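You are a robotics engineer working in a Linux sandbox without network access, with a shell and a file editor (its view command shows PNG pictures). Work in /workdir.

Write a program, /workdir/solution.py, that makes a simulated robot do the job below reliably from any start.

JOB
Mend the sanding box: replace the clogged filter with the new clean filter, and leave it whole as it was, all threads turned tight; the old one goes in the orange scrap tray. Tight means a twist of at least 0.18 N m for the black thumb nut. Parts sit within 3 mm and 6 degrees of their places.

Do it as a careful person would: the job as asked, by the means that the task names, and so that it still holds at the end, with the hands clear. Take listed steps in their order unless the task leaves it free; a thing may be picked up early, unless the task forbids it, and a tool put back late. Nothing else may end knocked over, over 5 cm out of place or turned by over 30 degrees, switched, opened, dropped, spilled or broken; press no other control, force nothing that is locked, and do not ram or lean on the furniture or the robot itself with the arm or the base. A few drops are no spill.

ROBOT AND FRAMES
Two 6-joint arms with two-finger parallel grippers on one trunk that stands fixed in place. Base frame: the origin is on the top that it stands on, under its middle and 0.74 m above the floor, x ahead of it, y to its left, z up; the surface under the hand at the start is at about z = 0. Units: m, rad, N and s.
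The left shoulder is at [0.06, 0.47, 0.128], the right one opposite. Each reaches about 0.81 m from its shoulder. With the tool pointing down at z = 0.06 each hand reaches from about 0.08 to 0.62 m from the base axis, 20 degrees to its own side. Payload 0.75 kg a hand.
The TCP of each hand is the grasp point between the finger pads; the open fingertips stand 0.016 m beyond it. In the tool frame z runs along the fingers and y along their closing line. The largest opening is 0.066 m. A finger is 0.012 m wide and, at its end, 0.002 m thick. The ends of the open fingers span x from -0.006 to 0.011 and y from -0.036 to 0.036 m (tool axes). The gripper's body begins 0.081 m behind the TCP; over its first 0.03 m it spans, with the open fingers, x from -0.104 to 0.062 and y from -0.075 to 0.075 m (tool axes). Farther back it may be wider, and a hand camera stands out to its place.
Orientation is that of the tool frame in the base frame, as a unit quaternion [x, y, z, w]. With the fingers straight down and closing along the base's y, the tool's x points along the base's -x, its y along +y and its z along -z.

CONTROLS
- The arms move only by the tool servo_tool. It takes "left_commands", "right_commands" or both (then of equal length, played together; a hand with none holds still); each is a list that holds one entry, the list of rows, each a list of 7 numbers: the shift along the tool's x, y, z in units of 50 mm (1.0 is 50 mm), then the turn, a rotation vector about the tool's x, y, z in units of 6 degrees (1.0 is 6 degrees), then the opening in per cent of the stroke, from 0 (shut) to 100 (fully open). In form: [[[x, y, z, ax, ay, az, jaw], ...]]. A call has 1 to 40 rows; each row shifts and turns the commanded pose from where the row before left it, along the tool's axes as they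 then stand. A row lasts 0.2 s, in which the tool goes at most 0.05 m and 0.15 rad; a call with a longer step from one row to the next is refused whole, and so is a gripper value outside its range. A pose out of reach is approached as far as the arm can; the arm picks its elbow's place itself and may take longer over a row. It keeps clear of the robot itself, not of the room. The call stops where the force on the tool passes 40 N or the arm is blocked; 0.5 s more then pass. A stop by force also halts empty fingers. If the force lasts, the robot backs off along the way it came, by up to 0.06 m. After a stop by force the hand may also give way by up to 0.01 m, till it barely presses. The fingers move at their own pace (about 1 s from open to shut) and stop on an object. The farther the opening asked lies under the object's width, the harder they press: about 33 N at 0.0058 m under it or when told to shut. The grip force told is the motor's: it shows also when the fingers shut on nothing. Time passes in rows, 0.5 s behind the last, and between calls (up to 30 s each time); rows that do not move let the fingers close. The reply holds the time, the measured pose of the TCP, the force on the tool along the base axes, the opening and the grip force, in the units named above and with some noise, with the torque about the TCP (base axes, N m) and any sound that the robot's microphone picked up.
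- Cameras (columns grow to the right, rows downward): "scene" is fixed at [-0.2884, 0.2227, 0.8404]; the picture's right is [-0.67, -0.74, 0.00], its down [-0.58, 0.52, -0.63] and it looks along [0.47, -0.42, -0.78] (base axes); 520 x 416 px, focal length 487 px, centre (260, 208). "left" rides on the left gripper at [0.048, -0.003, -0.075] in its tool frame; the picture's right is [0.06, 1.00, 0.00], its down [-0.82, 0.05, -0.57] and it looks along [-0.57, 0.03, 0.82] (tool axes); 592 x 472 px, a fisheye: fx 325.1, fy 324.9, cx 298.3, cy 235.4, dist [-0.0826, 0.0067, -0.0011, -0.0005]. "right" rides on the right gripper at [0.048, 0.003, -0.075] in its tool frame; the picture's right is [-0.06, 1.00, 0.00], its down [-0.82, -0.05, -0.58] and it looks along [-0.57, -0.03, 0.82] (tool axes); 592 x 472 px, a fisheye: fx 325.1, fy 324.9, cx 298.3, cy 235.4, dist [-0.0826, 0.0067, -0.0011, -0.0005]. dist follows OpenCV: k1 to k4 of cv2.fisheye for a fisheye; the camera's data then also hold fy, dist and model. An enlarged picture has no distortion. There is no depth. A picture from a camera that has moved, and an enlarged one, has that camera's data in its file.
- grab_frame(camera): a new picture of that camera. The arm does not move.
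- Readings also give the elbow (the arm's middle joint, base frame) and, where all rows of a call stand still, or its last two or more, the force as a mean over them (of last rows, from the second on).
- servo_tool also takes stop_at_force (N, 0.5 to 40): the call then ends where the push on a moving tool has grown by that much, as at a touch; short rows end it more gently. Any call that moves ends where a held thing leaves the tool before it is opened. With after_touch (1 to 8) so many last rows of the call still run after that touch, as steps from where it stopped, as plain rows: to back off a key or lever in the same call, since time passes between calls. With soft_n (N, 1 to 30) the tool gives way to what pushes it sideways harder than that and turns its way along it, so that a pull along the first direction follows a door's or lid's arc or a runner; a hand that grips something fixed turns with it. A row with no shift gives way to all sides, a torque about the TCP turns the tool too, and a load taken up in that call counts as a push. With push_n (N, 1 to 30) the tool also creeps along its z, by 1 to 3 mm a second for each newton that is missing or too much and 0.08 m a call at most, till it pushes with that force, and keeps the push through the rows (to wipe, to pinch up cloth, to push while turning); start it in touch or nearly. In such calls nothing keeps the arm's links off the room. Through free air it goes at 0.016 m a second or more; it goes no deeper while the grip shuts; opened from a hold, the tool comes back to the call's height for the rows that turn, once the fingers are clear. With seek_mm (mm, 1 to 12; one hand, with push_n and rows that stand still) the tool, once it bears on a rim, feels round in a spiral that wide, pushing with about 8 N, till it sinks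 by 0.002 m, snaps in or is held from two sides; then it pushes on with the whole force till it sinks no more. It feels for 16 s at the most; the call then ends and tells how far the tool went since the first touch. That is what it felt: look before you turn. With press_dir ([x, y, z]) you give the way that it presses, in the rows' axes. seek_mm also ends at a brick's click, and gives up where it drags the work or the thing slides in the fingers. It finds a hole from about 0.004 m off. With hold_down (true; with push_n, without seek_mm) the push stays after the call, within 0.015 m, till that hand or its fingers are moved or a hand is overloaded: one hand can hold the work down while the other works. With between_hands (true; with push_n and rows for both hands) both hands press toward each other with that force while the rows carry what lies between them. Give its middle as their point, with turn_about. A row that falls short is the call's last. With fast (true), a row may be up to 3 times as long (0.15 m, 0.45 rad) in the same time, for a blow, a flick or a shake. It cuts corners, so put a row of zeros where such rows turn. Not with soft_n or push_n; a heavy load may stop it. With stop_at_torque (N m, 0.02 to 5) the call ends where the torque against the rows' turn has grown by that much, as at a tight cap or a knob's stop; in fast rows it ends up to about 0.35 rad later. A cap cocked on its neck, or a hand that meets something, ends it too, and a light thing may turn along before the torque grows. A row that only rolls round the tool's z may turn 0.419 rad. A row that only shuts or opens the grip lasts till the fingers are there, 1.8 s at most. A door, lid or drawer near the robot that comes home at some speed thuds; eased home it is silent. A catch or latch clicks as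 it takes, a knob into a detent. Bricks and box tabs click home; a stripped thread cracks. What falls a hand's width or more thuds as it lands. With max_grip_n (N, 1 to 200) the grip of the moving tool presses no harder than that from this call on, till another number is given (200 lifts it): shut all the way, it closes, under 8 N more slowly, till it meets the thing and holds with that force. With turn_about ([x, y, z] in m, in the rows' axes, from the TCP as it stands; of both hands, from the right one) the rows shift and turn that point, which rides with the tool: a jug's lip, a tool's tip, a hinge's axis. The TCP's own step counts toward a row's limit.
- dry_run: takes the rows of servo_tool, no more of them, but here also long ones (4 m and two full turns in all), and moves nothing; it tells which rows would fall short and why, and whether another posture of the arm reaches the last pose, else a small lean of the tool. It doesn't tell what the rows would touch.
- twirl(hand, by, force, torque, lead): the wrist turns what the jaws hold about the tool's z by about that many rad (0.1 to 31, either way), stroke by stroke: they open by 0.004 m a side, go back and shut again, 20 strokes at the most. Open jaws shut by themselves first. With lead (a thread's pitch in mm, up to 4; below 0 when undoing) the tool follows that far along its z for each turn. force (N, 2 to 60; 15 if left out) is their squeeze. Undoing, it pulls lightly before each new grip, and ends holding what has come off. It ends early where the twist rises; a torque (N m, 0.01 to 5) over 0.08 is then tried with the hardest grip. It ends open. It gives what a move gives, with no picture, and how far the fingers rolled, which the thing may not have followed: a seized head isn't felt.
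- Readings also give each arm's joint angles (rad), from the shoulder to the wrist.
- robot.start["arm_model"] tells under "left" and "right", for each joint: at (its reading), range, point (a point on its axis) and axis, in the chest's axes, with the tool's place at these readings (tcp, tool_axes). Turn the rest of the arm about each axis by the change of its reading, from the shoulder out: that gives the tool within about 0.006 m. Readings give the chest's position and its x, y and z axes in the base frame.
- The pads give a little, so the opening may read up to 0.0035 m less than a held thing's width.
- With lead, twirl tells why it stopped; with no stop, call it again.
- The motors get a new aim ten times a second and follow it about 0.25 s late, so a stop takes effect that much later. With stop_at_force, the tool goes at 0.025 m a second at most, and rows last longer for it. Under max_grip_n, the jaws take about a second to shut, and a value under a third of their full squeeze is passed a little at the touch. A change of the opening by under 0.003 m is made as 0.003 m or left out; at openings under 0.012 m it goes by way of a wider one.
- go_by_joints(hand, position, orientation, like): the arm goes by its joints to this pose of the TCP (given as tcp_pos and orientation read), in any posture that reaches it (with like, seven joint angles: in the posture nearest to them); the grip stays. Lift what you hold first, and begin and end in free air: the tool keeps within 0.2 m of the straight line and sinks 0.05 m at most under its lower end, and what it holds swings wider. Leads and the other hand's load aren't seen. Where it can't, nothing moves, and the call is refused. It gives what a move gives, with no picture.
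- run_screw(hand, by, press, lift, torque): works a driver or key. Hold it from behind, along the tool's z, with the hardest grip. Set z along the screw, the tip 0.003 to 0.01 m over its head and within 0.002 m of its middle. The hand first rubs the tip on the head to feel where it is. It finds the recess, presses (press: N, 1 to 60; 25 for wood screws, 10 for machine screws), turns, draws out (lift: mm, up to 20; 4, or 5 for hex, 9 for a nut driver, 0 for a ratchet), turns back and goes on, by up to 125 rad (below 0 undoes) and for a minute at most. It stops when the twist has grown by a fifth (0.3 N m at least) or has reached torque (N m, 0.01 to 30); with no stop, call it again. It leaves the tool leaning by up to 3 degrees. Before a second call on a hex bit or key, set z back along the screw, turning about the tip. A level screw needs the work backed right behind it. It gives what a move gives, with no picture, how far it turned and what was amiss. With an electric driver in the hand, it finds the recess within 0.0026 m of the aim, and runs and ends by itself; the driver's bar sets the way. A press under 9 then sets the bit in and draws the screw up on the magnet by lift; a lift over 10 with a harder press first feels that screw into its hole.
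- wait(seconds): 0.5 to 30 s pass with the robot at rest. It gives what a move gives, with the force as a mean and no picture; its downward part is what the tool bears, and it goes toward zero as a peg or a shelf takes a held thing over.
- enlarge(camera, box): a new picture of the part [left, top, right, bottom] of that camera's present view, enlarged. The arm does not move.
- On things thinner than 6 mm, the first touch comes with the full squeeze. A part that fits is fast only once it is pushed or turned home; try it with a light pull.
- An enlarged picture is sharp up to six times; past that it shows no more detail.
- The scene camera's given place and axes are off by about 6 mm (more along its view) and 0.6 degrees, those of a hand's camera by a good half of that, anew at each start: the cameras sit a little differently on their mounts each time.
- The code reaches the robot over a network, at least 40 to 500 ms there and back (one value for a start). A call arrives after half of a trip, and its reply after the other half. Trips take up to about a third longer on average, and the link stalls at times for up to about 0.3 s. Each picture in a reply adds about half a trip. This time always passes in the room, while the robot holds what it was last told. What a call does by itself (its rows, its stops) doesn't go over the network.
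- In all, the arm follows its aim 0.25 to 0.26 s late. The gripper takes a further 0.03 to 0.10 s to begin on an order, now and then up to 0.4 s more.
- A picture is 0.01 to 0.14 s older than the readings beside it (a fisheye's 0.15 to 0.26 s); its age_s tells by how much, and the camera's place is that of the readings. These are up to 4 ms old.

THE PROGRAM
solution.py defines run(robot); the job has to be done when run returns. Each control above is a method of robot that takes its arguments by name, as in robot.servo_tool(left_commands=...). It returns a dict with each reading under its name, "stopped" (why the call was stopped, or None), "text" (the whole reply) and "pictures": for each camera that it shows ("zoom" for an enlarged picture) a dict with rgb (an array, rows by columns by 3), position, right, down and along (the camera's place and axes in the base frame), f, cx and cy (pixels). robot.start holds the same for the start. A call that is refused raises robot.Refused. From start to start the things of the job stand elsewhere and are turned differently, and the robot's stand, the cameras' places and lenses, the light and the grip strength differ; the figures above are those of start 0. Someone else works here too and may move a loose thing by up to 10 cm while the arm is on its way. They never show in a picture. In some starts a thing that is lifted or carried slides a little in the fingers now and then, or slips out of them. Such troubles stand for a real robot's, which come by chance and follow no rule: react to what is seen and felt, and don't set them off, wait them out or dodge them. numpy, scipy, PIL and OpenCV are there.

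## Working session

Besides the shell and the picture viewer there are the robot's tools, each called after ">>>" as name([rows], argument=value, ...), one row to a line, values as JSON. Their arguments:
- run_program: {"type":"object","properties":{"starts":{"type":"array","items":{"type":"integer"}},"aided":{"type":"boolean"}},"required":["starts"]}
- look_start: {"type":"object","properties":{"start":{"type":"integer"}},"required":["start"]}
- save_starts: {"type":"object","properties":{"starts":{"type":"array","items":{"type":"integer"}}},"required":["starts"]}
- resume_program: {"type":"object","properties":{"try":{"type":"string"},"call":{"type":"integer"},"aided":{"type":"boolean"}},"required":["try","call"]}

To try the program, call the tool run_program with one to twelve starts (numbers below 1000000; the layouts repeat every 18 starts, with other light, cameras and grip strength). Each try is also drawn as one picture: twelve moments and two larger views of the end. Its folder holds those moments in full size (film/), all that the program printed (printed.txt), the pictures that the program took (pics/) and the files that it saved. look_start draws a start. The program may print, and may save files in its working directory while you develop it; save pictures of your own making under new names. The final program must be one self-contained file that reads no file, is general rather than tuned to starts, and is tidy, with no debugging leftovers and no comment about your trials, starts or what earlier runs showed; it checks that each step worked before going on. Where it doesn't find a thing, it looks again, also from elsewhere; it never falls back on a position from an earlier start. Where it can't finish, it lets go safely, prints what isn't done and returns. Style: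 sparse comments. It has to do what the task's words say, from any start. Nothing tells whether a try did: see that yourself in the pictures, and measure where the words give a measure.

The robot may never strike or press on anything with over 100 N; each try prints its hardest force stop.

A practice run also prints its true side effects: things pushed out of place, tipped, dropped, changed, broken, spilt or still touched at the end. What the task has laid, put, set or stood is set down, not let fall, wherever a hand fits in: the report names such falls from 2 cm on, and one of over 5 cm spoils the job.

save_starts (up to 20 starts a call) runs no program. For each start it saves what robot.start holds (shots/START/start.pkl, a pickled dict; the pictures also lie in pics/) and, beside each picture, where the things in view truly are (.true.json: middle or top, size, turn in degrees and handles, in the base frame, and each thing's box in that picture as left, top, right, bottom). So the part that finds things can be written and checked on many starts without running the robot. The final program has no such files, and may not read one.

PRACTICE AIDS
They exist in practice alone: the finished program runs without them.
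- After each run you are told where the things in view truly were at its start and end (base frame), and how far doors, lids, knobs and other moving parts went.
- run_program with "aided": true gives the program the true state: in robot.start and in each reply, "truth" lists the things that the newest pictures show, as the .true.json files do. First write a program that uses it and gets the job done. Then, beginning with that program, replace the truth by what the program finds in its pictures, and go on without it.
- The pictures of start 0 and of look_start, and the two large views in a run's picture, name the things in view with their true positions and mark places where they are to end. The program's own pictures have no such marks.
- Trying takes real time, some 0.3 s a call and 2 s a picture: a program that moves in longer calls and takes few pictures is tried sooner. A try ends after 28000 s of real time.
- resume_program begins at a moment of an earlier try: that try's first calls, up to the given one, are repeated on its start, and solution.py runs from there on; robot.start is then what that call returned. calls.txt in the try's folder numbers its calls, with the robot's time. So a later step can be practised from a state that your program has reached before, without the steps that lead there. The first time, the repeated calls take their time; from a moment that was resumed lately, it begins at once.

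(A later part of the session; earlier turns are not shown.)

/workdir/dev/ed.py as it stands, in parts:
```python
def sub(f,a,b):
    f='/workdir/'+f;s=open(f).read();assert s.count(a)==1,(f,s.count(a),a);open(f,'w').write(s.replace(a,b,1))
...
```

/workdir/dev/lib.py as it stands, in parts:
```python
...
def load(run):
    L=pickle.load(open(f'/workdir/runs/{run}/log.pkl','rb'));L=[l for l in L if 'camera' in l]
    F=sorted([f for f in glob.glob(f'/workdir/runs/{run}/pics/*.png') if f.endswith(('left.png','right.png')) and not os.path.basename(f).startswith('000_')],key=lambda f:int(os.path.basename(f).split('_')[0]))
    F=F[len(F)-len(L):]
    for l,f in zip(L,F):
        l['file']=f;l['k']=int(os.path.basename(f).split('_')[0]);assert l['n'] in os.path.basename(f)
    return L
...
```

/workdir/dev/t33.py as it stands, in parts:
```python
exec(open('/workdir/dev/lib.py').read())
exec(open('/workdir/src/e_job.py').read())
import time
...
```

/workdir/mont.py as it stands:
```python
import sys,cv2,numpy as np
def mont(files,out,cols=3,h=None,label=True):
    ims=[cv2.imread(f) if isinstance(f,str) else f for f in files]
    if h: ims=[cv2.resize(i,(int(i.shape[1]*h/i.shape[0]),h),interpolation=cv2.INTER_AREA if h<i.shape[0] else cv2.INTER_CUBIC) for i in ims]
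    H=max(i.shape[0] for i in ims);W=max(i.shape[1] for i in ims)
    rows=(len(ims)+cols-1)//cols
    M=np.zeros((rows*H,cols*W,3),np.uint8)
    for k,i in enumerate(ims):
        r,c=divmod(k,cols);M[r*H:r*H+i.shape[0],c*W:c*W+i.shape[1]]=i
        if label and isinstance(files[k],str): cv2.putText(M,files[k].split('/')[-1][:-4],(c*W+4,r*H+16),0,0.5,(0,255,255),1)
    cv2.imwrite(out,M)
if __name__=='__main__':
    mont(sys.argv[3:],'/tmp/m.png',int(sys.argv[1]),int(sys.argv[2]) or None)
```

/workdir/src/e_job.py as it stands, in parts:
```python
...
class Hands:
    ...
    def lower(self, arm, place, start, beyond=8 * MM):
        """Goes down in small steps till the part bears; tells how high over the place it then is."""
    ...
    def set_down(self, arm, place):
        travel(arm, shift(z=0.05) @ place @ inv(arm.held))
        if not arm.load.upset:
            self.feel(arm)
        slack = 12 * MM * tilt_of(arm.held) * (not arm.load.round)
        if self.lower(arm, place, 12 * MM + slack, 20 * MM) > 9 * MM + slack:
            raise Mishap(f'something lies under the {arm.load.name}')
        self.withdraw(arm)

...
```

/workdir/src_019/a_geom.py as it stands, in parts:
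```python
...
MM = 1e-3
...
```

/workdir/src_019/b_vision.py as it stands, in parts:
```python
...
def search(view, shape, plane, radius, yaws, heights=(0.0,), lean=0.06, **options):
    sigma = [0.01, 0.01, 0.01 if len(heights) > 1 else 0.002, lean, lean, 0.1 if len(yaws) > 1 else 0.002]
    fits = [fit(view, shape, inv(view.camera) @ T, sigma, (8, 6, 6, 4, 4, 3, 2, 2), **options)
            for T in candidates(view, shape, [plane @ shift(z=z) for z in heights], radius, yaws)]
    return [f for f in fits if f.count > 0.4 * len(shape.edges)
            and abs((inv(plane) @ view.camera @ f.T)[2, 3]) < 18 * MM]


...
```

>>> run_program(starts=[33,37,38,40,41,42], aided=true)

```text
start 33: the program ran to its end; ended at 1691 s after 906 calls; force stops 0; side effects: none; picture: runs/022_start33/film.png
truly, at the start (base frame, m): clean filter middle [0.196, -0.301, 0.03], turned -175.0 degrees; slatted grille middle [0.16, -0.045, 0.095], turned -90.0 degrees; black thumb nut middle [0.16, 0.033, 0.094], turned -90.0 degrees; black thumb nut middle [0.16, -0.123, 0.094], turned -90.0 degrees; clogged filter middle [0.16, -0.045, 0.062], turned -90.0 degrees; scrap tray top [0.185, 0.155, 0.014], turned -90.0 degrees; sanding box middle [0.175, -0.045, 0.056], turned -90.0 degrees; orange scrap tray middle [0.185, 0.155, 0.023], turned -90.0 degrees; repair board middle [0.21, -0.045, 0.005], turned -90.0 degrees; sanding box leaflet middle [0.525, -0.145, 0.133], turned -98.0 degrees
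truly, at the end (base frame, m): clean filter middle [0.196, -0.301, 0.03], turned -175.0 degrees; slatted grille middle [0.16, -0.045, 0.094], turned -90.0 degrees; black thumb nut middle [0.16, 0.033, 0.094], turned -165.0 degrees; black thumb nut middle [0.16, -0.123, 0.094], turned -2.0 degrees; clogged filter middle [0.16, -0.045, 0.062], turned -90.0 degrees; scrap tray top [0.185, 0.155, 0.014], turned -90.0 degrees; orange scrap tray middle [0.185, 0.155, 0.023], turned -90.0 degrees; sanding box middle [0.175, -0.045, 0.056], turned -90.0 degrees; repair board middle [0.21, -0.045, 0.005], turned -90.0 degrees; sanding box leaflet middle [0.525, -0.145, 0.133], turned -98.0 degrees; folded blue t-shirt middle [0.31, 0.653, 0.031], turned -89.0 degrees; folded blue t-shirt middle [0.313, 0.657, 0.01], turned -91.0 degrees
Trying again: the right nut slipped out of the fingers.
Trying again: lost sight of the right nut.
Trying again: the left nut slipped out of the fingers.
Trying again: the right nut slipped out of the fingers.
The sanding box is mended.

start 37: the program ran to its end; ended at 1487 s after 836 calls; force stops 0; side effects: none; picture: runs/022_start37/film.png
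truly, at the start (base frame, m): clean filter middle [0.163, -0.249, 0.03], turned 36.0 degrees; slatted grille middle [0.16, 0.005, 0.095], turned -90.0 degrees; black thumb nut middle [0.16, 0.083, 0.094], turned -90.0 degrees; black thumb nut middle [0.16, -0.073, 0.094], turned -90.0 degrees; clogged filter middle [0.16, 0.005, 0.062], turned -90.0 degrees; scrap tray top [0.185, 0.205, 0.014], turned -90.0 degrees; sanding box leaflet middle [0.482, 0.065, 0.133], turned -92.0 degrees; orange scrap tray middle [0.185, 0.205, 0.023], turned -90.0 degrees; sanding box middle [0.175, 0.005, 0.056], turned -90.0 degrees; repair board middle [0.21, 0.005, 0.005], turned -90.0 degrees
truly, at the end (base frame, m): clean filter middle [0.163, -0.248, 0.03], turned 36.0 degrees; slatted grille middle [0.161, 0.006, 0.094], turned -90.0 degrees; black thumb nut middle [0.161, 0.084, 0.094], turned -15.0 degrees; black thumb nut middle [0.16, -0.072, 0.094], turned -80.0 degrees; clogged filter middle [0.161, 0.006, 0.062], turned -90.0 degrees; scrap tray top [0.185, 0.206, 0.014], turned -90.0 degrees; orange scrap tray middle [0.185, 0.206, 0.023], turned -90.0 degrees; sanding box middle [0.176, 0.006, 0.056], turned -90.0 degrees; sanding box leaflet middle [0.482, 0.065, 0.133], turned -92.0 degrees; repair board middle [0.21, 0.006, 0.005], turned -90.0 degrees; folded blue t-shirt middle [0.31, 0.703, 0.031], turned -89.0 degrees; folded blue t-shirt middle [0.313, 0.707, 0.01], turned -91.0 degrees
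Trying again: the left nut slipped out of the fingers.
Trying again: the right nut slipped out of the fingers.
Trying again: the left nut slipped out of the fingers.
Trying again: the left nut slipped out of the fingers.
Trying again: the left nut slipped out of the fingers.
Trying again: the right nut slipped out of the fingers.
The sanding box is mended.

start 38: the program ran to its end; ended at 806 s after 504 calls; force stops 0; side effects: none; picture: runs/022_start38/film.png
truly, at the start (base frame, m): clean filter middle [0.095, -0.295, 0.03], turned -145.0 degrees; slatted grille middle [0.16, -0.045, 0.095], turned -90.0 degrees; black thumb nut middle [0.16, 0.033, 0.094], turned -90.0 degrees; black thumb nut middle [0.16, -0.123, 0.094], turned -90.0 degrees; clogged filter middle [0.16, -0.045, 0.062], turned -90.0 degrees; scrap tray top [0.185, 0.155, 0.014], turned -90.0 degrees; sanding box middle [0.175, -0.045, 0.056], turned -90.0 degrees; repair board middle [0.21, -0.045, 0.005], turned -90.0 degrees; orange scrap tray middle [0.185, 0.155, 0.023], turned -90.0 degrees; sanding box leaflet middle [0.52, -0.134, 0.133], turned -102.0 degrees
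truly, at the end (base frame, m): clean filter middle [0.095, -0.295, 0.03], turned -145.0 degrees; slatted grille middle [0.16, -0.045, 0.095], turned -90.0 degrees; black thumb nut middle [0.287, -0.032, 0.018], turned -115.0 degrees; black thumb nut middle [0.3, -0.138, 0.018], turned -134.0 degrees; clogged filter middle [0.16, -0.045, 0.062], turned -90.0 degrees; scrap tray top [0.185, 0.155, 0.014], turned -90.0 degrees; sanding box middle [0.175, -0.045, 0.056], turned -90.0 degrees; repair board middle [0.21, -0.045, 0.005], turned -90.0 degrees; sanding box leaflet middle [0.52, -0.134, 0.133], turned -102.0 degrees; orange scrap tray middle [0.185, 0.155, 0.023], turned -90.0 degrees; folded blue t-shirt middle [0.31, 0.653, 0.031], turned -89.0 degrees; folded blue t-shirt middle [0.313, 0.657, 0.01], turned -91.0 degrees
Trying again: the left nut slipped out of the fingers.
Trying again: lost sight of the left nut.
Trying again: something lies under the left nut.
Trying again: something lies under the left nut.
Trying again: something lies under the left nut.
Trying again: something lies under the left nut.
Trying again: something lies under the left nut.
Stopping: something lies under the left nut.
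Trying again: something lies under the left nut.
Trying again: something lies under the left nut.
Trying again: something lies under the left nut.
Trying again: something lies under the left nut.
Trying again: something lies under the left nut.
Not done: fitting and tightening the left nut, fitting and tightening the right nut.

start 40: the program ran to its end; ended at 887 s after 576 calls; force stops 0; side effects: none; picture: runs/022_start40/film.png
truly, at the start (base frame, m): clean filter middle [0.124, -0.289, 0.03], turned -55.0 degrees; slatted grille middle [0.16, -0.045, 0.095], turned -90.0 degrees; black thumb nut middle [0.16, 0.033, 0.094], turned -90.0 degrees; black thumb nut middle [0.16, -0.123, 0.094], turned -90.0 degrees; clogged filter middle [0.16, -0.045, 0.062], turned -90.0 degrees; scrap tray top [0.185, 0.155, 0.014], turned -90.0 degrees; sanding box middle [0.175, -0.045, 0.056], turned -90.0 degrees; repair board middle [0.21, -0.045, 0.005], turned -90.0 degrees; sanding box leaflet middle [0.498, -0.077, 0.133], turned -88.0 degrees; orange scrap tray middle [0.185, 0.155, 0.023], turned -90.0 degrees
truly, at the end (base frame, m): clean filter middle [0.124, -0.288, 0.03], turned -55.0 degrees; slatted grille middle [0.16, -0.044, 0.094], turned -90.0 degrees; black thumb nut middle [0.161, 0.034, 0.094], turned -161.0 degrees; black thumb nut middle [0.16, -0.122, 0.094], turned -94.0 degrees; clogged filter middle [0.16, -0.044, 0.062], turned -90.0 degrees; scrap tray top [0.185, 0.156, 0.014], turned -90.0 degrees; orange scrap tray middle [0.185, 0.156, 0.023], turned -90.0 degrees; sanding box middle [0.175, -0.044, 0.056], turned -90.0 degrees; repair board middle [0.21, -0.044, 0.005], turned -90.0 degrees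; folded blue t-shirt middle [0.31, 0.653, 0.031], turned -89.0 degrees; sanding box leaflet middle [0.498, -0.077, 0.133], turned -88.0 degrees; folded blue t-shirt middle [0.313, 0.657, 0.01], turned -91.0 degrees
Trying again: the right nut slipped out of the fingers.
Trying again: the left nut slipped out of the fingers.
Trying again: the fingers missed the right nut.
The sanding box is mended.

start 41: the program ran to its end; ended at 871 s after 589 calls; force stops 0; side effects: none; picture: runs/022_start41/film.png
truly, at the start (base frame, m): clean filter middle [0.165, -0.328, 0.029], turned -48.0 degrees; slatted grille middle [0.16, -0.045, 0.095], turned -90.0 degrees; black thumb nut middle [0.16, 0.033, 0.094], turned -90.0 degrees; black thumb nut middle [0.16, -0.123, 0.094], turned -90.0 degrees; clogged filter middle [0.16, -0.045, 0.062], turned -90.0 degrees; scrap tray top [0.185, 0.155, 0.014], turned -90.0 degrees; sanding box middle [0.175, -0.045, 0.056], turned -90.0 degrees; repair board middle [0.21, -0.045, 0.005], turned -90.0 degrees; orange scrap tray middle [0.185, 0.155, 0.023], turned -90.0 degrees; sanding box leaflet middle [0.514, -0.125, 0.133], turned -80.0 degrees
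truly, at the end (base frame, m): clean filter middle [0.165, -0.33, 0.029], turned -48.0 degrees; slatted grille middle [0.16, -0.045, 0.094], turned -90.0 degrees; black thumb nut middle [0.16, 0.033, 0.094], turned -153.0 degrees; black thumb nut middle [0.16, -0.123, 0.094], turned -83.0 degrees; clogged filter middle [0.16, -0.045, 0.062], turned -90.0 degrees; scrap tray top [0.185, 0.155, 0.014], turned -90.0 degrees; orange scrap tray middle [0.185, 0.155, 0.023], turned -90.0 degrees; sanding box middle [0.175, -0.045, 0.056], turned -90.0 degrees; sanding box leaflet middle [0.514, -0.125, 0.133], turned -80.0 degrees; repair board middle [0.21, -0.045, 0.005], turned -90.0 degrees
Trying again: the right nut slipped out of the fingers.
Trying again: the right nut slipped out of the fingers.
The sanding box is mended.

start 42: the program ran to its end; ended at 1335 s after 859 calls; force stops 0; side effects: none; picture: runs/022_start42/film.png
truly, at the start (base frame, m): clean filter middle [0.098, -0.294, 0.03], turned 144.0 degrees; slatted grille middle [0.16, -0.045, 0.095], turned -90.0 degrees; black thumb nut middle [0.16, 0.033, 0.094], turned -90.0 degrees; black thumb nut middle [0.16, -0.123, 0.094], turned -90.0 degrees; clogged filter middle [0.16, -0.045, 0.062], turned -90.0 degrees; scrap tray top [0.185, 0.155, 0.014], turned -90.0 degrees; sanding box middle [0.175, -0.045, 0.056], turned -90.0 degrees; sanding box leaflet middle [0.494, -0.038, 0.133], turned -98.0 degrees; repair board middle [0.21, -0.045, 0.005], turned -90.0 degrees; orange scrap tray middle [0.185, 0.155, 0.023], turned -90.0 degrees
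truly, at the end (base frame, m): clean filter middle [0.098, -0.294, 0.03], turned 144.0 degrees; slatted grille middle [0.16, -0.045, 0.094], turned -90.0 degrees; black thumb nut middle [0.161, 0.033, 0.094], turned -63.0 degrees; black thumb nut middle [0.16, -0.123, 0.094], turned 40.0 degrees; clogged filter middle [0.16, -0.045, 0.062], turned -90.0 degrees; scrap tray top [0.185, 0.155, 0.014], turned -90.0 degrees; orange scrap tray middle [0.185, 0.155, 0.023], turned -90.0 degrees; sanding box middle [0.175, -0.045, 0.056], turned -90.0 degrees; repair board middle [0.21, -0.045, 0.005], turned -90.0 degrees; folded blue t-shirt middle [0.31, 0.653, 0.031], turned -89.0 degrees; folded blue t-shirt middle [0.313, 0.657, 0.01], turned -91.0 degrees; sanding box leaflet middle [0.505, -0.037, 0.133], turned -97.0 degrees
Trying again: the left nut slipped out of the fingers.
Trying again: the right nut slipped out of the fingers.
Trying again: the left nut slipped out of the fingers.
Trying again: the right nut slipped out of the fingers.
The sanding box is mended.
```

```bash
cd /workdir; grep -v " stroke \| twist " runs/022_start38/notes.txt | sed -n '/fitting and tightening the left/,$p' | cut -c1-220 | head -70
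```

```text
269 392 ===== fitting and tightening the left nut
272 397 l sees box 0.55 573 [156.1  -47.36  86.72] 90.1 tilt 0.62 err [ 2.91 -2.43 -2.09]
277 403 l sees left nut 0.58 98 [297.31   4.24  27.74] -90.26 tilt 1.29 err [ 2.99 -3.04 -2.08]
277 403 stance [270.1   0. ] axis [-0.01  0.02  1.  ] [([0.297, 0.008, 0.018], 105.0, 0), ([0.299, -0.138, 0.018], -134.0, 0)]
280 407 l sees left nut 0.59 95 [295.65   4.68  25.31] -89.9 tilt 0.02 err [ 2.99 -3.04 -2.08]
283 409 l sees left nut 0.21 96 [300.81   1.74  26.86] -89.9 tilt 0.01 err [ 2.99 -3.04 -2.08]
284 409 l sees left nut 0.21 96 [300.75   3.    25.47] -89.9 tilt 0.03 err [ 2.99 -3.04 -2.08]
284 409 MISHAP lost sight of the left nut
291 419 l sees box 0.56 569 [154.47 -46.76  85.23] 90.11 tilt 0.38 err [ 2.99 -3.04 -2.08]
296 425 l sees left nut 0.19 99 [294.1    2.36  26.07] -89.9 tilt 0.03 err [ 2.73 -2.77 -2.08]
298 427 l sees no left nut
301 440 l sees no left nut
303 452 l sees no left nut
307 466 l sees no left nut
309 479 l sees no left nut
311 490 l sees no left nut
313 502 l sees no left nut
315 514 l sees no left nut
319 532 l sees no left nut
323 550 r sees box 0.81 567 [150.19 -46.77  92.37] 88.28 tilt 0.77 err [-3.71 -6.44  3.39]
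325 554 r sees left nut 0.58 124 [311.77 -75.68   6.13] 125.51 tilt 2.54 err [-3.76 -7.21  3.37] TRUE [([0.307, -0.082, 0.018], -104.0, 180), ([0.299, -0.138, 0.018], -134.0, 0)]
327 564 r sees left nut 0.61 124 [307.6  -78.91  12.76] -124.57 tilt 0.17 err [-3.76 -7.21  3.37] TRUE [([0.307, -0.082, 0.018], -104.0, 180), ([0.299, -0.138, 0.018], -134.0, 0)]
327 564 stance [88.28  0.  ] axis [-0.  0. -1.] [([0.307, -0.082, 0.018], -104.0, 180), ([0.299, -0.138, 0.018], -134.0, 0)]
330 578 r sees left nut 0.69 121 [302.68 -79.99  13.03] 83.41 tilt 1.18 err [-3.76 -7.21  3.37] TRUE [([0.307, -0.082, 0.018], -104.0, 180), ([0.299, -0.138, 0.018], -134.0, 0)]
334 581 r sees left nut 0.72 121 [304.04 -81.97  19.78] 59.89 tilt 2.48 err [-3.76 -7.21  3.37] TRUE [([0.307, -0.082, 0.018], -104.0, 180), ([0.299, -0.138, 0.018], -134.0, 0)]
342 589 r sees left nut 0.73 122 [303.72 -81.15  18.4 ] 69.64 tilt 2.59 err [-3.76 -7.21  3.37] TRUE [([0.307, -0.082, 0.018], -104.0, 180), ([0.299, -0.138, 0.018], -134.0, 0)]
347 594 r sees left nut 0.69 121 [303.67 -80.4   19.31] 72.78 tilt 2.73 err [-3.76 -7.21  3.37] TRUE [([0.307, -0.082, 0.018], -104.0, 180), ([0.299, -0.138, 0.018], -134.0, 0)]
348 595 r grips left nut 26.2 [ -1.05  -4.44  26.05 128.65 125.03   4.01]
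359 610 r lowered left nut [ 0.61  1.2  12.2   0.61 -0.3   0.3 ] aim 10.5 [ 2.2 -0.6  6.8] [([0.299, -0.018, 0.021], -101.0, 165), ([0.299, -0.138, 0.018], -134.0, 0)]
360 610 MISHAP something lies under the left nut
368 623 r lowered left nut [ 0.01  0.3  12.3   0.3  -0.06 -0.26] aim 10.5 [-0.8 -1.5  7.6] [([0.299, -0.019, 0.021], -102.0, 166), ([0.299, -0.138, 0.018], -134.0, 0)]
369 624 MISHAP something lies under the left nut
380 639 r lowered left nut [ 0.11  1.5  12.2   0.43 -0.14  0.23] aim 9.0 [-0.1 -1.2  9. ] [([0.299, -0.018, 0.021], -101.0, 165), ([0.299, -0.138, 0.018], -134.0, 0)]
381 640 MISHAP something lies under the left nut
397 660 r lowered left nut [-0.49  0.1  11.7  -0.11 -0.17 -0.22] aim 10.5 [-2.6 -1.8  5.6] [([0.299, -0.02, 0.02], -101.0, 167), ([0.3, -0.138, 0.018], -134.0, 0)]
398 660 MISHAP something lies under the left nut
406 672 r lowered left nut [ 0.31 -0.1  11.8   0.06  0.01 -0.26] aim 10.5 [-1.1 -2.6  6.8] [([0.299, -0.02, 0.02], -101.0, 167), ([0.3, -0.138, 0.018], -134.0, 0)]
407 672 MISHAP something lies under the left nut
414 683 r lowered left nut [ 0.31  0.4  11.7   0.24  0.03 -0.33] aim 10.5 [ 0.2 -1.8  7.8] [([0.299, -0.019, 0.02], -101.0, 167), ([0.3, -0.138, 0.018], -134.0, 0)]
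415 684 MISHAP something lies under the left nut
415 684 GIVE UP something lies under the left nut
431 707 r lowered left nut [ 0.61  0.1  11.2   0.22 -0.17 -0.12] aim 10.5 [0.1 0.9 8. ] [([0.299, -0.019, 0.02], -101.0, 169), ([0.3, -0.138, 0.018], -134.0, 0)]
432 707 MISHAP something lies under the left nut
439 718 r lowered left nut [ 0.31  0.4  11.1   0.2  -0.04  0.07] aim 10.5 [0.7 0.9 5.8] [([0.299, -0.019, 0.02], -101.0, 170), ([0.3, -0.138, 0.018], -134.0, 0)]
440 719 MISHAP something lies under the left nut
455 739 r lowered left nut [-0.25  0.3  11.1   0.04  0.15 -0.08] aim 10.5 [-1.  -1.   6.1] [([0.286, 0.009, 0.02], -101.0, 171), ([0.3, -0.138, 0.018], -134.0, 0)]
456 740 MISHAP something lies under the left nut
475 765 r lowered left nut [-0.39  1.2  10.9   0.36  0.12  0.18] aim 7.5 [-1.6 -1.2  7.3] [([0.298, -0.018, 0.02], -101.0, 171), ([0.3, -0.138, 0.018], -134.0, 0)]
476 765 MISHAP something lies under the left nut
489 785 r lowered left nut [ 1.31  0.9  10.    0.56 -0.31 -0.2 ] aim 4.5 [-1.3 -2.5  7.8] [([0.3, -0.019, 0.019], -101.0, 174), ([0.3, -0.138, 0.018], -134.0, 0)]
490 786 MISHAP something lies under the left nut
500 800 r lowered left nut [ 0.05  0.7  10.3   0.13  0.07 -0.08] aim 10.5 [-0.3  0.5  5.7] [([0.286, 0.009, 0.019], -101.0, 174), ([0.3, -0.138, 0.018], -134.0, 0)]
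501 801 MISHAP something lies under the left nut
503 805 DROP left nut [280.9 -71.6 195.8]
```

```bash
cd /workdir; grep -v " stroke \| twist " runs/022_start38/notes.txt | grep "lowered\|DROP\|MISHAP\|=====" | cut -c1-220 | head -40
```

```text
12 16 ===== finding the scrap tray
18 26 ===== taking off the left nut
107 150 DROP left nut [297.5  44.1 164. ]
108 152 MISHAP the left nut slipped out of the fingers
162 244 l lowered left nut [ 0.91 -1.91  1.26 -1.33 -0.27 -0.26] aim -10.5 [ 0.9 -2.1 14.2] [([0.297, 0.008, 0.018], 105.0, 2), ([0.16, -0.123, 0.094], -90.0, 0)]
172 259 ===== taking off the right nut
260 379 r lowered right nut [-0.27  0.02  4.79  0.04 -0.04 -0.02] aim 3.0 [ 0.8 -0.8 14. ] [([0.297, 0.008, 0.018], 105.0, 0), ([0.3, -0.138, 0.018], -135.0, 3)]
269 392 ===== fitting and tightening the left nut
284 409 MISHAP lost sight of the left nut
359 610 r lowered left nut [ 0.61  1.2  12.2   0.61 -0.3   0.3 ] aim 10.5 [ 2.2 -0.6  6.8] [([0.299, -0.018, 0.021], -101.0, 165), ([0.299, -0.138, 0.018], -134.0, 0)]
360 610 MISHAP something lies under the left nut
368 623 r lowered left nut [ 0.01  0.3  12.3   0.3  -0.06 -0.26] aim 10.5 [-0.8 -1.5  7.6] [([0.299, -0.019, 0.021], -102.0, 166), ([0.299, -0.138, 0.018], -134.0, 0)]
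369 624 MISHAP something lies under the left nut
380 639 r lowered left nut [ 0.11  1.5  12.2   0.43 -0.14  0.23] aim 9.0 [-0.1 -1.2  9. ] [([0.299, -0.018, 0.021], -101.0, 165), ([0.299, -0.138, 0.018], -134.0, 0)]
381 640 MISHAP something lies under the left nut
397 660 r lowered left nut [-0.49  0.1  11.7  -0.11 -0.17 -0.22] aim 10.5 [-2.6 -1.8  5.6] [([0.299, -0.02, 0.02], -101.0, 167), ([0.3, -0.138, 0.018], -134.0, 0)]
398 660 MISHAP something lies under the left nut
406 672 r lowered left nut [ 0.31 -0.1  11.8   0.06  0.01 -0.26] aim 10.5 [-1.1 -2.6  6.8] [([0.299, -0.02, 0.02], -101.0, 167), ([0.3, -0.138, 0.018], -134.0, 0)]
407 672 MISHAP something lies under the left nut
414 683 r lowered left nut [ 0.31  0.4  11.7   0.24  0.03 -0.33] aim 10.5 [ 0.2 -1.8  7.8] [([0.299, -0.019, 0.02], -101.0, 167), ([0.3, -0.138, 0.018], -134.0, 0)]
415 684 MISHAP something lies under the left nut
431 707 r lowered left nut [ 0.61  0.1  11.2   0.22 -0.17 -0.12] aim 10.5 [0.1 0.9 8. ] [([0.299, -0.019, 0.02], -101.0, 169), ([0.3, -0.138, 0.018], -134.0, 0)]
432 707 MISHAP something lies under the left nut
439 718 r lowered left nut [ 0.31  0.4  11.1   0.2  -0.04  0.07] aim 10.5 [0.7 0.9 5.8] [([0.299, -0.019, 0.02], -101.0, 170), ([0.3, -0.138, 0.018], -134.0, 0)]
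440 719 MISHAP something lies under the left nut
455 739 r lowered left nut [-0.25  0.3  11.1   0.04  0.15 -0.08] aim 10.5 [-1.  -1.   6.1] [([0.286, 0.009, 0.02], -101.0, 171), ([0.3, -0.138, 0.018], -134.0, 0)]
456 740 MISHAP something lies under the left nut
475 765 r lowered left nut [-0.39  1.2  10.9   0.36  0.12  0.18] aim 7.5 [-1.6 -1.2  7.3] [([0.298, -0.018, 0.02], -101.0, 171), ([0.3, -0.138, 0.018], -134.0, 0)]
476 765 MISHAP something lies under the left nut
489 785 r lowered left nut [ 1.31  0.9  10.    0.56 -0.31 -0.2 ] aim 4.5 [-1.3 -2.5  7.8] [([0.3, -0.019, 0.019], -101.0, 174), ([0.3, -0.138, 0.018], -134.0, 0)]
490 786 MISHAP something lies under the left nut
500 800 r lowered left nut [ 0.05  0.7  10.3   0.13  0.07 -0.08] aim 10.5 [-0.3  0.5  5.7] [([0.286, 0.009, 0.019], -101.0, 174), ([0.3, -0.138, 0.018], -134.0, 0)]
501 801 MISHAP something lies under the left nut
503 805 DROP left nut [280.9 -71.6 195.8]
```

```bash
cd /workdir; python3 - <<'EOF'
import re,glob,collections,numpy as np
S=collections.defaultdict(list)
for f in sorted(glob.glob('runs/0[12][0-9]_start*/notes.txt')):
    if int(f[5:8])<14: continue
    step=''
    for l in open(f):
        if '=====' in l: step=l.split('===== ')[1].strip()
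        m=re.search(r'([lr]) lowered (.*?) \[\s*(\S+)\s+(\S+)\s+(\S+)',l)
        if m and not step.startswith('fitting'):
            S[(m.group(1),m.group(2))].append(float(m.group(5)))
for k,v in S.items(): print(k,len(v),np.sort(v).round(0)[[0,1,2,len(v)//2,-5,-4,-3,-2,-1]] if len(v)>8 else np.sort(v))
import pickle
L=pickle.load(open('runs/022_start38/log.pkl','rb'))
for e in L:
    if 270<e['call']<330: print(e['call'],e['n'],[(t['centre'],t['tilt']) for t in (e['truth'] or []) if 'nut' in t['name']])
EOF
awk '$1>=276 && $1<=292' runs/022_start38/trace.txt | cut -c1-200
```

```text
('l', 'left nut') 74 [-4. -4. -4. -1.  1.  2.  2.  2.  2.]
('r', 'right nut') 73 [-4. -3. -3. -1.  4.  4.  4.  5.  6.]
('l', 'grille') 60 [-2. -1. -1. -0.  0.  0.  0.  0.  7.]
('l', 'clogged filter') 56 [-2. -1. -0.  2.  9. 11. 11. 14. 15.]
272 left [([0.297, 0.008, 0.018], 0), ([0.299, -0.138, 0.018], 0)]
277 left [([0.297, 0.008, 0.018], 0), ([0.299, -0.138, 0.018], 0)]
280 left [([0.297, 0.007, 0.018], 0), ([0.299, -0.138, 0.018], 0)]
283 left [([0.307, -0.082, 0.018], 180), ([0.299, -0.138, 0.018], 0)]
284 left [([0.307, -0.082, 0.018], 180), ([0.299, -0.138, 0.018], 0)]
291 left [([0.307, -0.082, 0.018], 180), ([0.299, -0.138, 0.018], 0)]
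296 left [([0.307, -0.082, 0.018], 180), ([0.299, -0.138, 0.018], 0)]
298 left [([0.307, -0.082, 0.018], 180), ([0.299, -0.138, 0.018], 0)]
301 left [([0.307, -0.082, 0.018], 180), ([0.299, -0.138, 0.018], 0)]
303 left [([0.307, -0.082, 0.018], 180), ([0.299, -0.138, 0.018], 0)]
307 left [([0.307, -0.082, 0.018], 180), ([0.299, -0.138, 0.018], 0)]
309 left [([0.307, -0.082, 0.018], 180), ([0.299, -0.138, 0.018], 0)]
311 left [([0.307, -0.082, 0.018], 180), ([0.299, -0.138, 0.018], 0)]
313 left [([0.307, -0.082, 0.018], 180), ([0.299, -0.138, 0.018], 0)]
315 left [([0.307, -0.082, 0.018], 180), ([0.299, -0.138, 0.018], 0)]
319 left [([0.307, -0.082, 0.018], 180), ([0.299, -0.138, 0.018], 0)]
323 right [([0.307, -0.082, 0.018], 180), ([0.299, -0.138, 0.018], 0)]
325 right [([0.307, -0.082, 0.018], 180), ([0.299, -0.138, 0.018], 0)]
327 right [([0.307, -0.082, 0.018], 180), ([0.299, -0.138, 0.018], 0)]
276 403.4 l step [295.6  36.1 161.7] miss [ 0.89  0.49  1.7  -0.17 -0.03 -0.06] lead [  4. -17.   7.   2.  -4.  -2.] F [ 3.7 -5.7  0.8] op 66.1
278 405.0 l step [296.6   4.9 162.1] miss [-0.71  0.66  2.1  -0.58 -0.43 -0.34] lead [ 2. 17. -7. -2.  2.  2.] F [-3.6  5.5 -2.3] op 44.1
279 406.8 l step [297.8   2.6  83.7] miss [ 0.49 -1.64  3.96  0.15  0.11  0.18] lead [-2. 17.  7.  2. -2. -2.] F [ 1.3 -1.5  2.5] op 44.1
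281 408.1 l step [294.9   5.3  69.4] miss [-0.75  0.62 -7.91  0.47  0.43  0.28] lead [  2. -21.   7.  -2.  -2.  -4.] F [ 3.4 -6.4  0.1] op 44.1
282 409.1 l step [295.2   5.2  76.3] miss [-0.45  0.52 -1.01 -0.01  0.13 -0.15] lead [  2. -17.  -7.  -2.   2.  -2.] F [-0.3  0.2 -1.9] op 44.1
286 412.1 l step [295.    5.   88.6] miss [-0.1   0.4  -0.3   0.08  0.08  0.  ] lead [  1. -17.  -7.  -2.   2.   2.] F [ 0.1  0.4 -2.6] op 55.9
287 413.5 l step [294.5   5.7  98.9] miss [-0.6   1.1  -0.    0.08  0.08  0.  ] lead [  1. -17.  -7.  -3.   2.   2.] F [ 0.4  0.7 -1.7] op 55.9
288 414.8 l step [295.5   4.1 111. ] miss [ 0.4  -0.5   2.1  -0.24 -0.08 -0.01] lead [  2. -17.  -7.  -4.   2.   2.] F [-0.3  0.7 -1.6] op 55.9
289 416.4 l step [295.3   4.3 158.8] miss [-0.2   0.2  -1.2  -0.24 -0.08 -0.01] lead [  1. -17.  -7.  -5.   2.   2.] F [-0.3  0.4 -2.4] op 66.1
290 418.8 l step [158.1 -16.2 192.8] miss [ 0.84  1.03 -3.87  0.95 -0.55  0.1 ] lead [  2. -17.   7.  -2.   2.   2.] F [ 0.2  0.7 -2.3] op 66.1
292 422.2 l step [293.3  33.4 176.6] miss [-2.35 -1.28 16.6  -1.9  -0.06  0.14] lead [ -2. -17.   7.   2.  -2.  -2.] F [ 0.9 -1.2  1.4] op 66.1
```

```bash
cd /workdir; cat > /tmp/p.py <<'EOF'
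exec(open('/workdir/dev/ed.py').read())
f='src/e_job.py'
sub(f,'''self.lower(arm, place, 12 * MM + slack, 20 * MM) > 9 * MM + slack''','''self.lower(arm, place, 16 * MM + slack, 20 * MM) > 13 * MM + slack''')
EOF
python3 /tmp/p.py; cat shots/0/*.true.json 2>/dev/null | head -50; ls shots | head -30; ls shots/0
```

```text
0
1
10
11
12
13
14
15
16
17
2
3
4
5
6
7
8
9
pics
start.pkl
```

```bash
cd /workdir; ls shots/0/pics; python3 -c "
import json
for t in json.load(open('shots/0/pics/000_scene.true.json')): print(t)" | cut -c1-400; ls runs/017_start108 runs/017_start108/film | head -40
```

```text
000_left.json
000_left.png
000_left.true.json
000_right.json
000_right.png
000_right.true.json
000_scene.json
000_scene.png
000_scene.true.json
time_s
things
runs/017_start108:
calls.txt
film
film.png
joints.pkl
log.pkl
notes.txt
pics
printed.txt
solution.py
trace.txt

runs/017_start108/film:
00_0s.png
01_32s.png
02_80s.png
03_118s.png
04_186s.png
05_259s.png
06_399s.png
07_550s.png
08_682s.png
09_801s.png
10_987s.png
11_1140s.png
```

View /workdir/runs/017_start110/film.png

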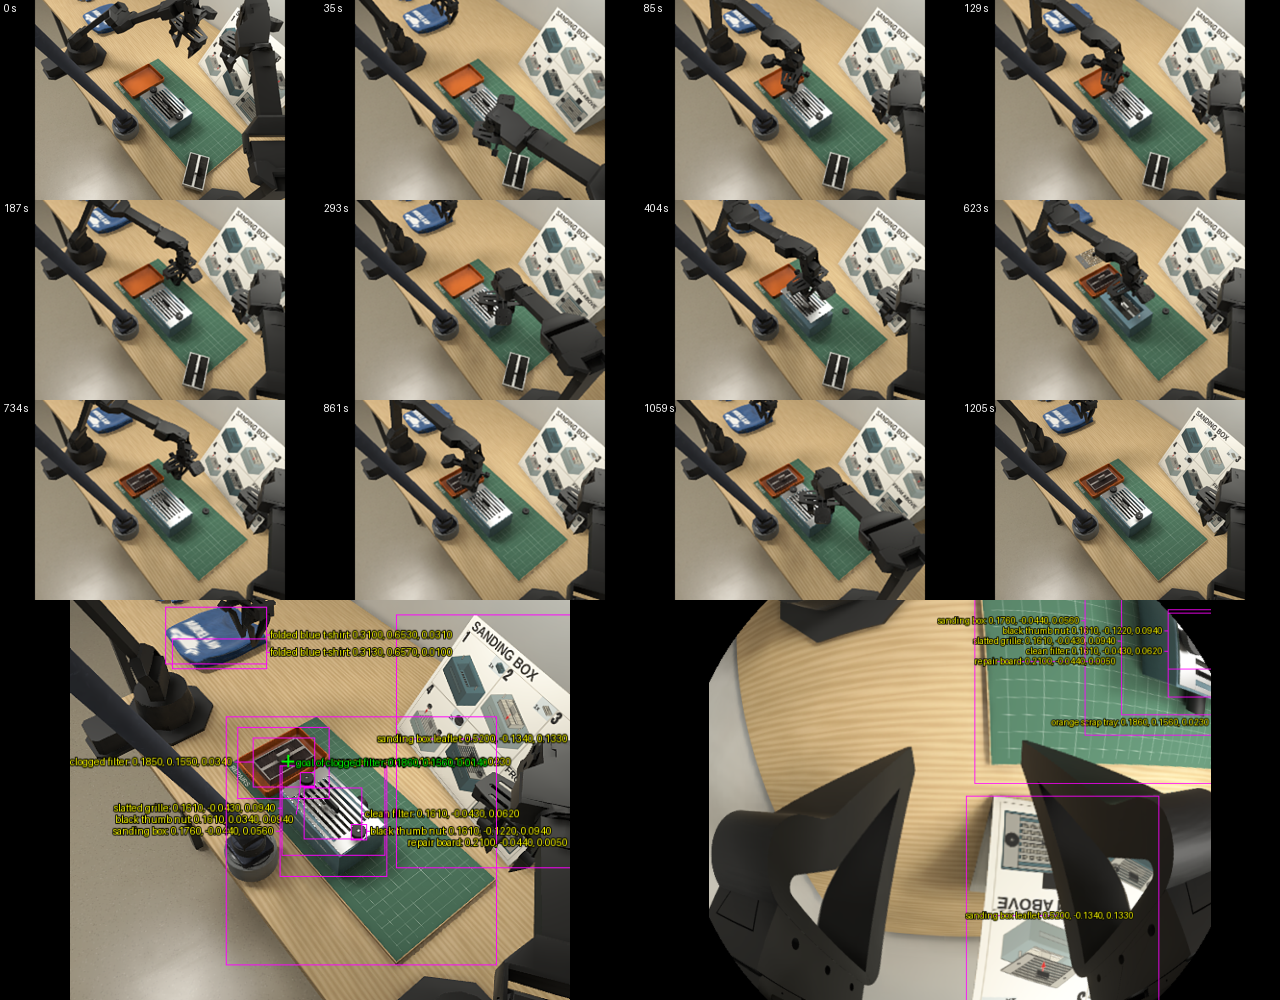

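```bash
cd /workdir; grep "grips clean\|grips clogged\|sees clean\|sees clogged" runs/017_start110/notes.txt | cut -c1-100; ls runs/017_start110/pics | head -8; python3 -c "
import json
for t in json.load(open('shots/0/pics/000_scene.true.json'))['things']: print(t)" | cut -c1-300
```

```text
14 24 r sees clean filter 0.9 269 [  64.58 -262.98   45.4 ] 30.31 tilt 7.24 err [0. 0. 0.]
17 36 r sees clean filter 0.89 304 [  53.63 -300.16   27.84] 28.33 tilt 7.64 err [0. 0. 0.]
283 456 l sees clogged filter 0.59 315 [156.05 -47.91  63.49] -89.48 tilt 0.23 err [ 2.5  -2.73 -2.0
286 460 l sees clogged filter 0.73 201 [156.   -48.    63.79] -89.43 tilt 0.21 err [ 2.5  -2.73 -2.0
288 463 l sees clogged filter 0.71 181 [155.93 -48.22  64.2 ] -89.16 tilt 0.31 err [ 2.5  -2.73 -2.0
290 465 l sees clogged filter 0.69 169 [155.96 -48.48  63.77] -89.02 tilt 0.34 err [ 2.5  -2.73 -2.0
291 467 l grips clogged filter 6.8 [ 1.24 -0.22  4.27 -0.12  0.11  0.22]
318 505 l sees clogged filter 0.93 201 [180.38 149.76  34.82] 1.11 tilt 0.61 err [ 2.5  -2.73 -2.07]
333 528 r sees clean filter 0.89 267 [  76.27 -303.37   37.52] 33.3 tilt 2.31 err [-3.24 -7.44  5.27
336 533 r sees clean filter 0.91 250 [  78.91 -291.71   34.04] 32.5 tilt 0.67 err [-3.24 -7.44  5.27
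338 535 r sees clean filter 0.94 237 [  78.94 -292.42   33.64] 32.3 tilt 0.75 err [-3.24 -7.44  5.27
340 537 r sees clean filter 0.92 221 [  79.96 -292.05   33.89] 31.61 tilt 0.98 err [-3.24 -7.44  5.2
342 539 r sees clean filter 0.9 200 [  80.8  -292.09   33.74] 31.14 tilt 1.3 err [-3.24 -7.44  5.27]
343 541 r grips clean filter 6.8 [ 1.39  0.5  -0.54 -0.08  0.32 -0.32]
393 604 r sees clean filter 0.85 234 [153.08 -44.85  69.79] 89.36 tilt 0.29 err [-3.24 -7.44  5.27]
000_left.json
000_left.png
000_right.json
000_right.png
000_scene.json
000_scene.png
004_left.json
004_left.png
{'name': 'clean filter', 'centre': [0.106, -0.282, 0.03], 'size': [0.118, 0.07, 0.039], 'yaw': -99.0, 'tilt': 0, 'foot_top_z': [0.01, 0.049], 'box': [275, 191, 321, 234]}
{'name': 'slatted grille', 'centre': [0.16, -0.045, 0.095], 'size': [0.184, 0.104, 0.021], 'yaw': -90.0, 'tilt': 0, 'foot_top_z': [0.084, 0.105], 'box': [146, 203, 257, 292]}
{'name': 'black thumb nut', 'centre': [0.16, 0.033, 0.094], 'size': [0.028, 0.028, 0.015], 'yaw': -90.0, 'tilt': 0, 'foot_top_z': [0.087, 0.102], 'box': [160, 257, 176, 274]}
{'name': 'black thumb nut', 'centre': [0.16, -0.123, 0.094], 'size': [0.028, 0.028, 0.015], 'yaw': -90.0, 'tilt': 0, 'foot_top_z': [0.087, 0.102], 'box': [226, 212, 241, 226]}
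{'name': 'clogged filter', 'centre': [0.16, -0.045, 0.062], 'size': [0.118, 0.07, 0.039], 'yaw': -90.0, 'tilt': 0, 'foot_top_z': [0.042, 0.081], 'box': [170, 224, 233, 275]}
{'name': 'scrap tray', 'top': [0.185, 0.155, 0.014], 'size': [0.114, 0.164], 'yaw': -90.0}
{'name': 'sanding box', 'centre': [0.175, -0.045, 0.056], 'size': [0.188, 0.142, 0.091], 'yaw': -90.0, 'tilt': 0, 'foot_top_z': [0.01, 0.101], 'box': [144, 203, 259, 312]}
{'name': 'repair board', 'centre': [0.21, -0.045, 0.005], 'size': [0.56, 0.26, 0.01], 'yaw': -90.0, 'tilt': 0, 'foot_top_z': [0.0, 0.01], 'box': [35, 153, 306, 393]}
{'name': 'orange scrap tray', 'centre': [0.185, 0.155, 0.023], 'size': [0.12, 0.17, 0.025], 'yaw': -90.0, 'tilt': 0, 'foot_top_z': [0.01, 0.035], 'box': [59, 267, 164, 372]}
{'name': 'sanding box leaflet', 'centre': [0.532, -0.03, 0.133], 'size': [0.42, 0.193, 0.265], 'yaw': -78.0, 'tilt': 0, 'foot_top_z': [0.0, 0.265], 'box': [0, 22, 191, 253]}
```

```bash
cd /workdir; python3 mont.py 2 472 runs/017_start110/pics/336_right.png runs/017_start110/pics/283_left.png runs/017_start110/pics/393_right.png runs/017_start110/pics/318_left.png
```

```text
[ WARN:0@0.009] global loadsave.cpp:275 findDecoder imread_('runs/017_start110/pics/336_right.png'): can't open/read file: check file path/integrity
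[ WARN:0@0.020] global loadsave.cpp:275 findDecoder imread_('runs/017_start110/pics/393_right.png'): can't open/read file: check file path/integrity
Traceback (most recent call last):
  File "/workdir/mont.py", line 13, in <module>
    mont(sys.argv[3:],'/tmp/m.png',int(sys.argv[1]),int(sys.argv[2]) or None)
    ~~~~^^^^^^^^^^^^^^^^^^^^^^^^^^^^^^^^^^^^^^^^^^^^^^^^^^^^^^^^^^^^^^^^^^^^^
  File "/workdir/mont.py", line 4, in mont
    if h: ims=[cv2.resize(i,(int(i.shape[1]*h/i.shape[0]),h),interpolation=cv2.INTER_AREA if h<i.shape[0] else cv2.INTER_CUBIC) for i in ims]
                                 ^^^^^^^
AttributeError: 'NoneType' object has no attribute 'shape'
```

View /tmp/m.png

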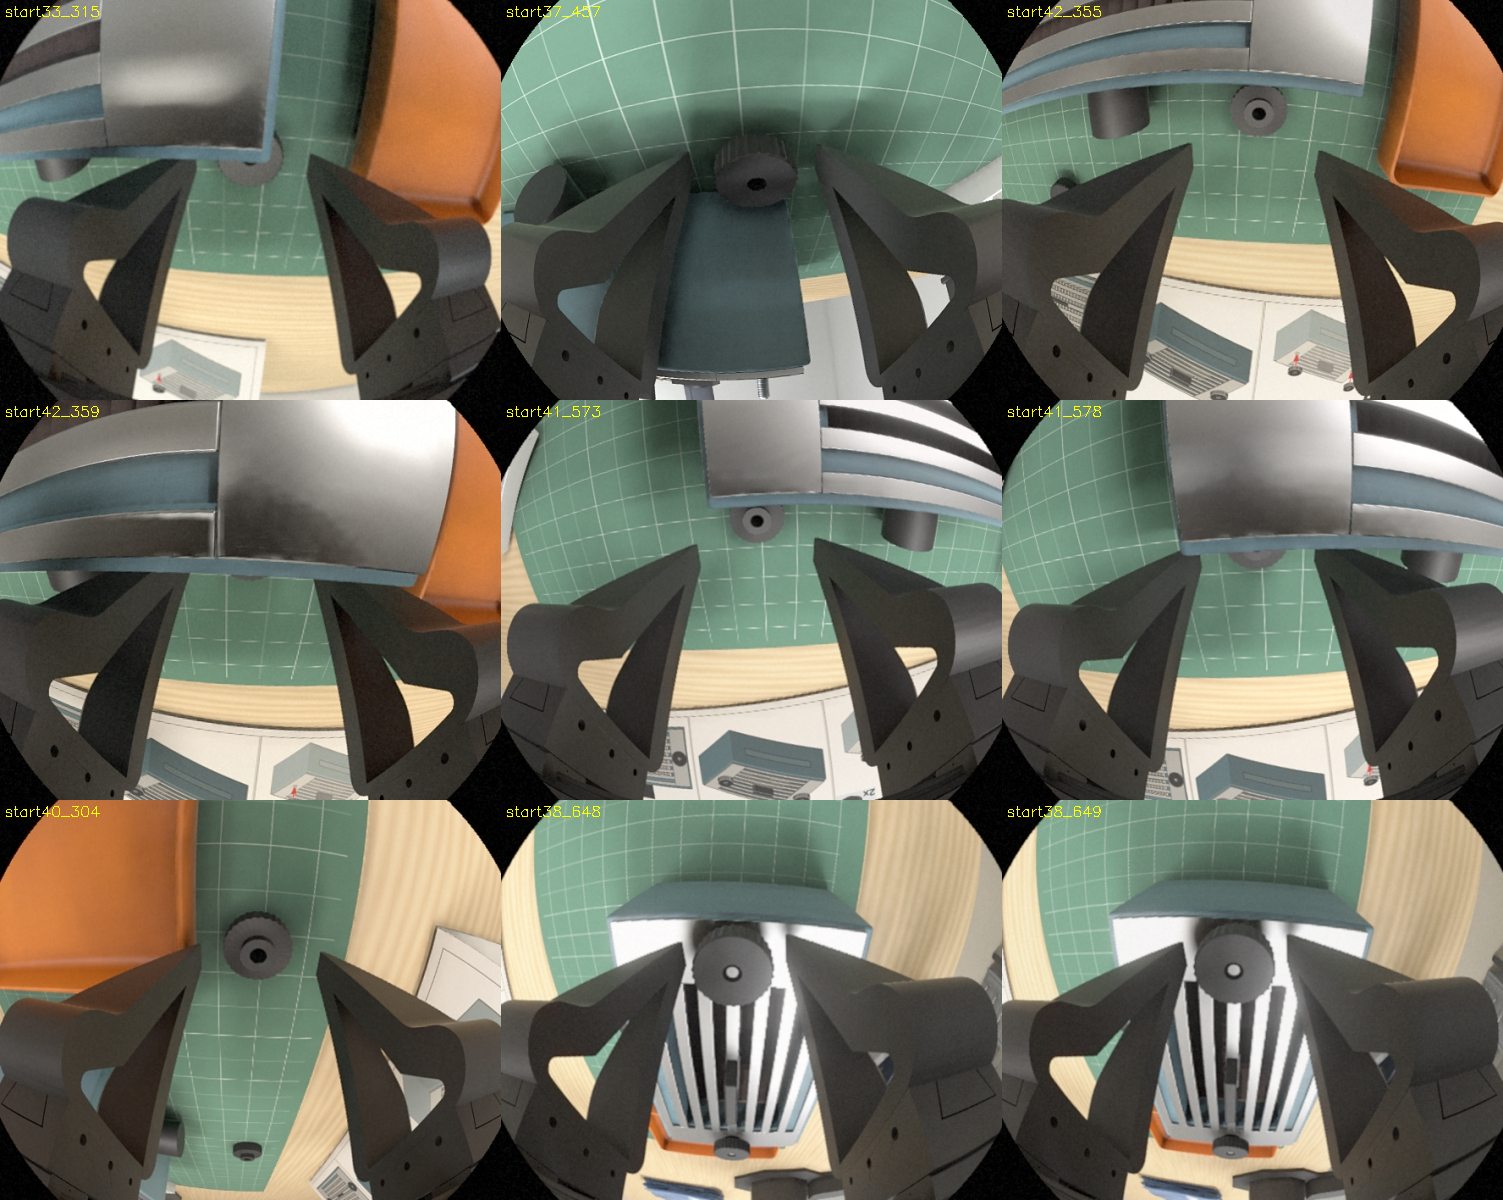

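```bash
cd /workdir; ls runs/017_start110/pics | grep png | tr '\n' ' ' | cut -c1-900; echo; python3 mont.py 2 472 runs/017_start110/pics/017_right.png runs/017_start110/pics/283_left.png
```

```text
000_left.png 000_right.png 000_scene.png 004_left.png 010_right.png 015_scene.png 018_right.png 022_right.png 031_left.png 035_left.png 037_left.png 042_left.png 051_left.png 058_left.png 066_left.png 077_left.png 084_left.png 097_left.png 104_left.png 112_left.png 113_left.png 121_left.png 128_left.png 148_left.png 153_right.png 156_right.png 158_right.png 162_right.png 166_right.png 174_right.png 181_right.png 189_right.png 196_right.png 202_right.png 208_right.png 214_right.png 224_right.png 225_right.png 235_right.png 241_right.png 269_right.png 275_left.png 277_left.png 280_left.png 283_left.png 285_left.png 294_left.png 313_left.png 316_left.png 318_left.png 321_left.png 324_left.png 327_left.png 329_left.png 331_left.png 341_left.png 361_left.png 362_left.png 368_right.png 370_right.png 372_right.png 376_right.png 380_right.png 382_right.png 384_right.png 386_right.png 394_right.p
[ WARN:0@0.010] global loadsave.cpp:275 findDecoder imread_('runs/017_start110/pics/017_right.png'): can't open/read file: check file path/integrity
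Traceback (most recent call last):
  File "/workdir/mont.py", line 13, in <module>
    mont(sys.argv[3:],'/tmp/m.png',int(sys.argv[1]),int(sys.argv[2]) or None)
    ~~~~^^^^^^^^^^^^^^^^^^^^^^^^^^^^^^^^^^^^^^^^^^^^^^^^^^^^^^^^^^^^^^^^^^^^^
  File "/workdir/mont.py", line 4, in mont
    if h: ims=[cv2.resize(i,(int(i.shape[1]*h/i.shape[0]),h),interpolation=cv2.INTER_AREA if h<i.shape[0] else cv2.INTER_CUBIC) for i in ims]
                                 ^^^^^^^
AttributeError: 'NoneType' object has no attribute 'shape'
```

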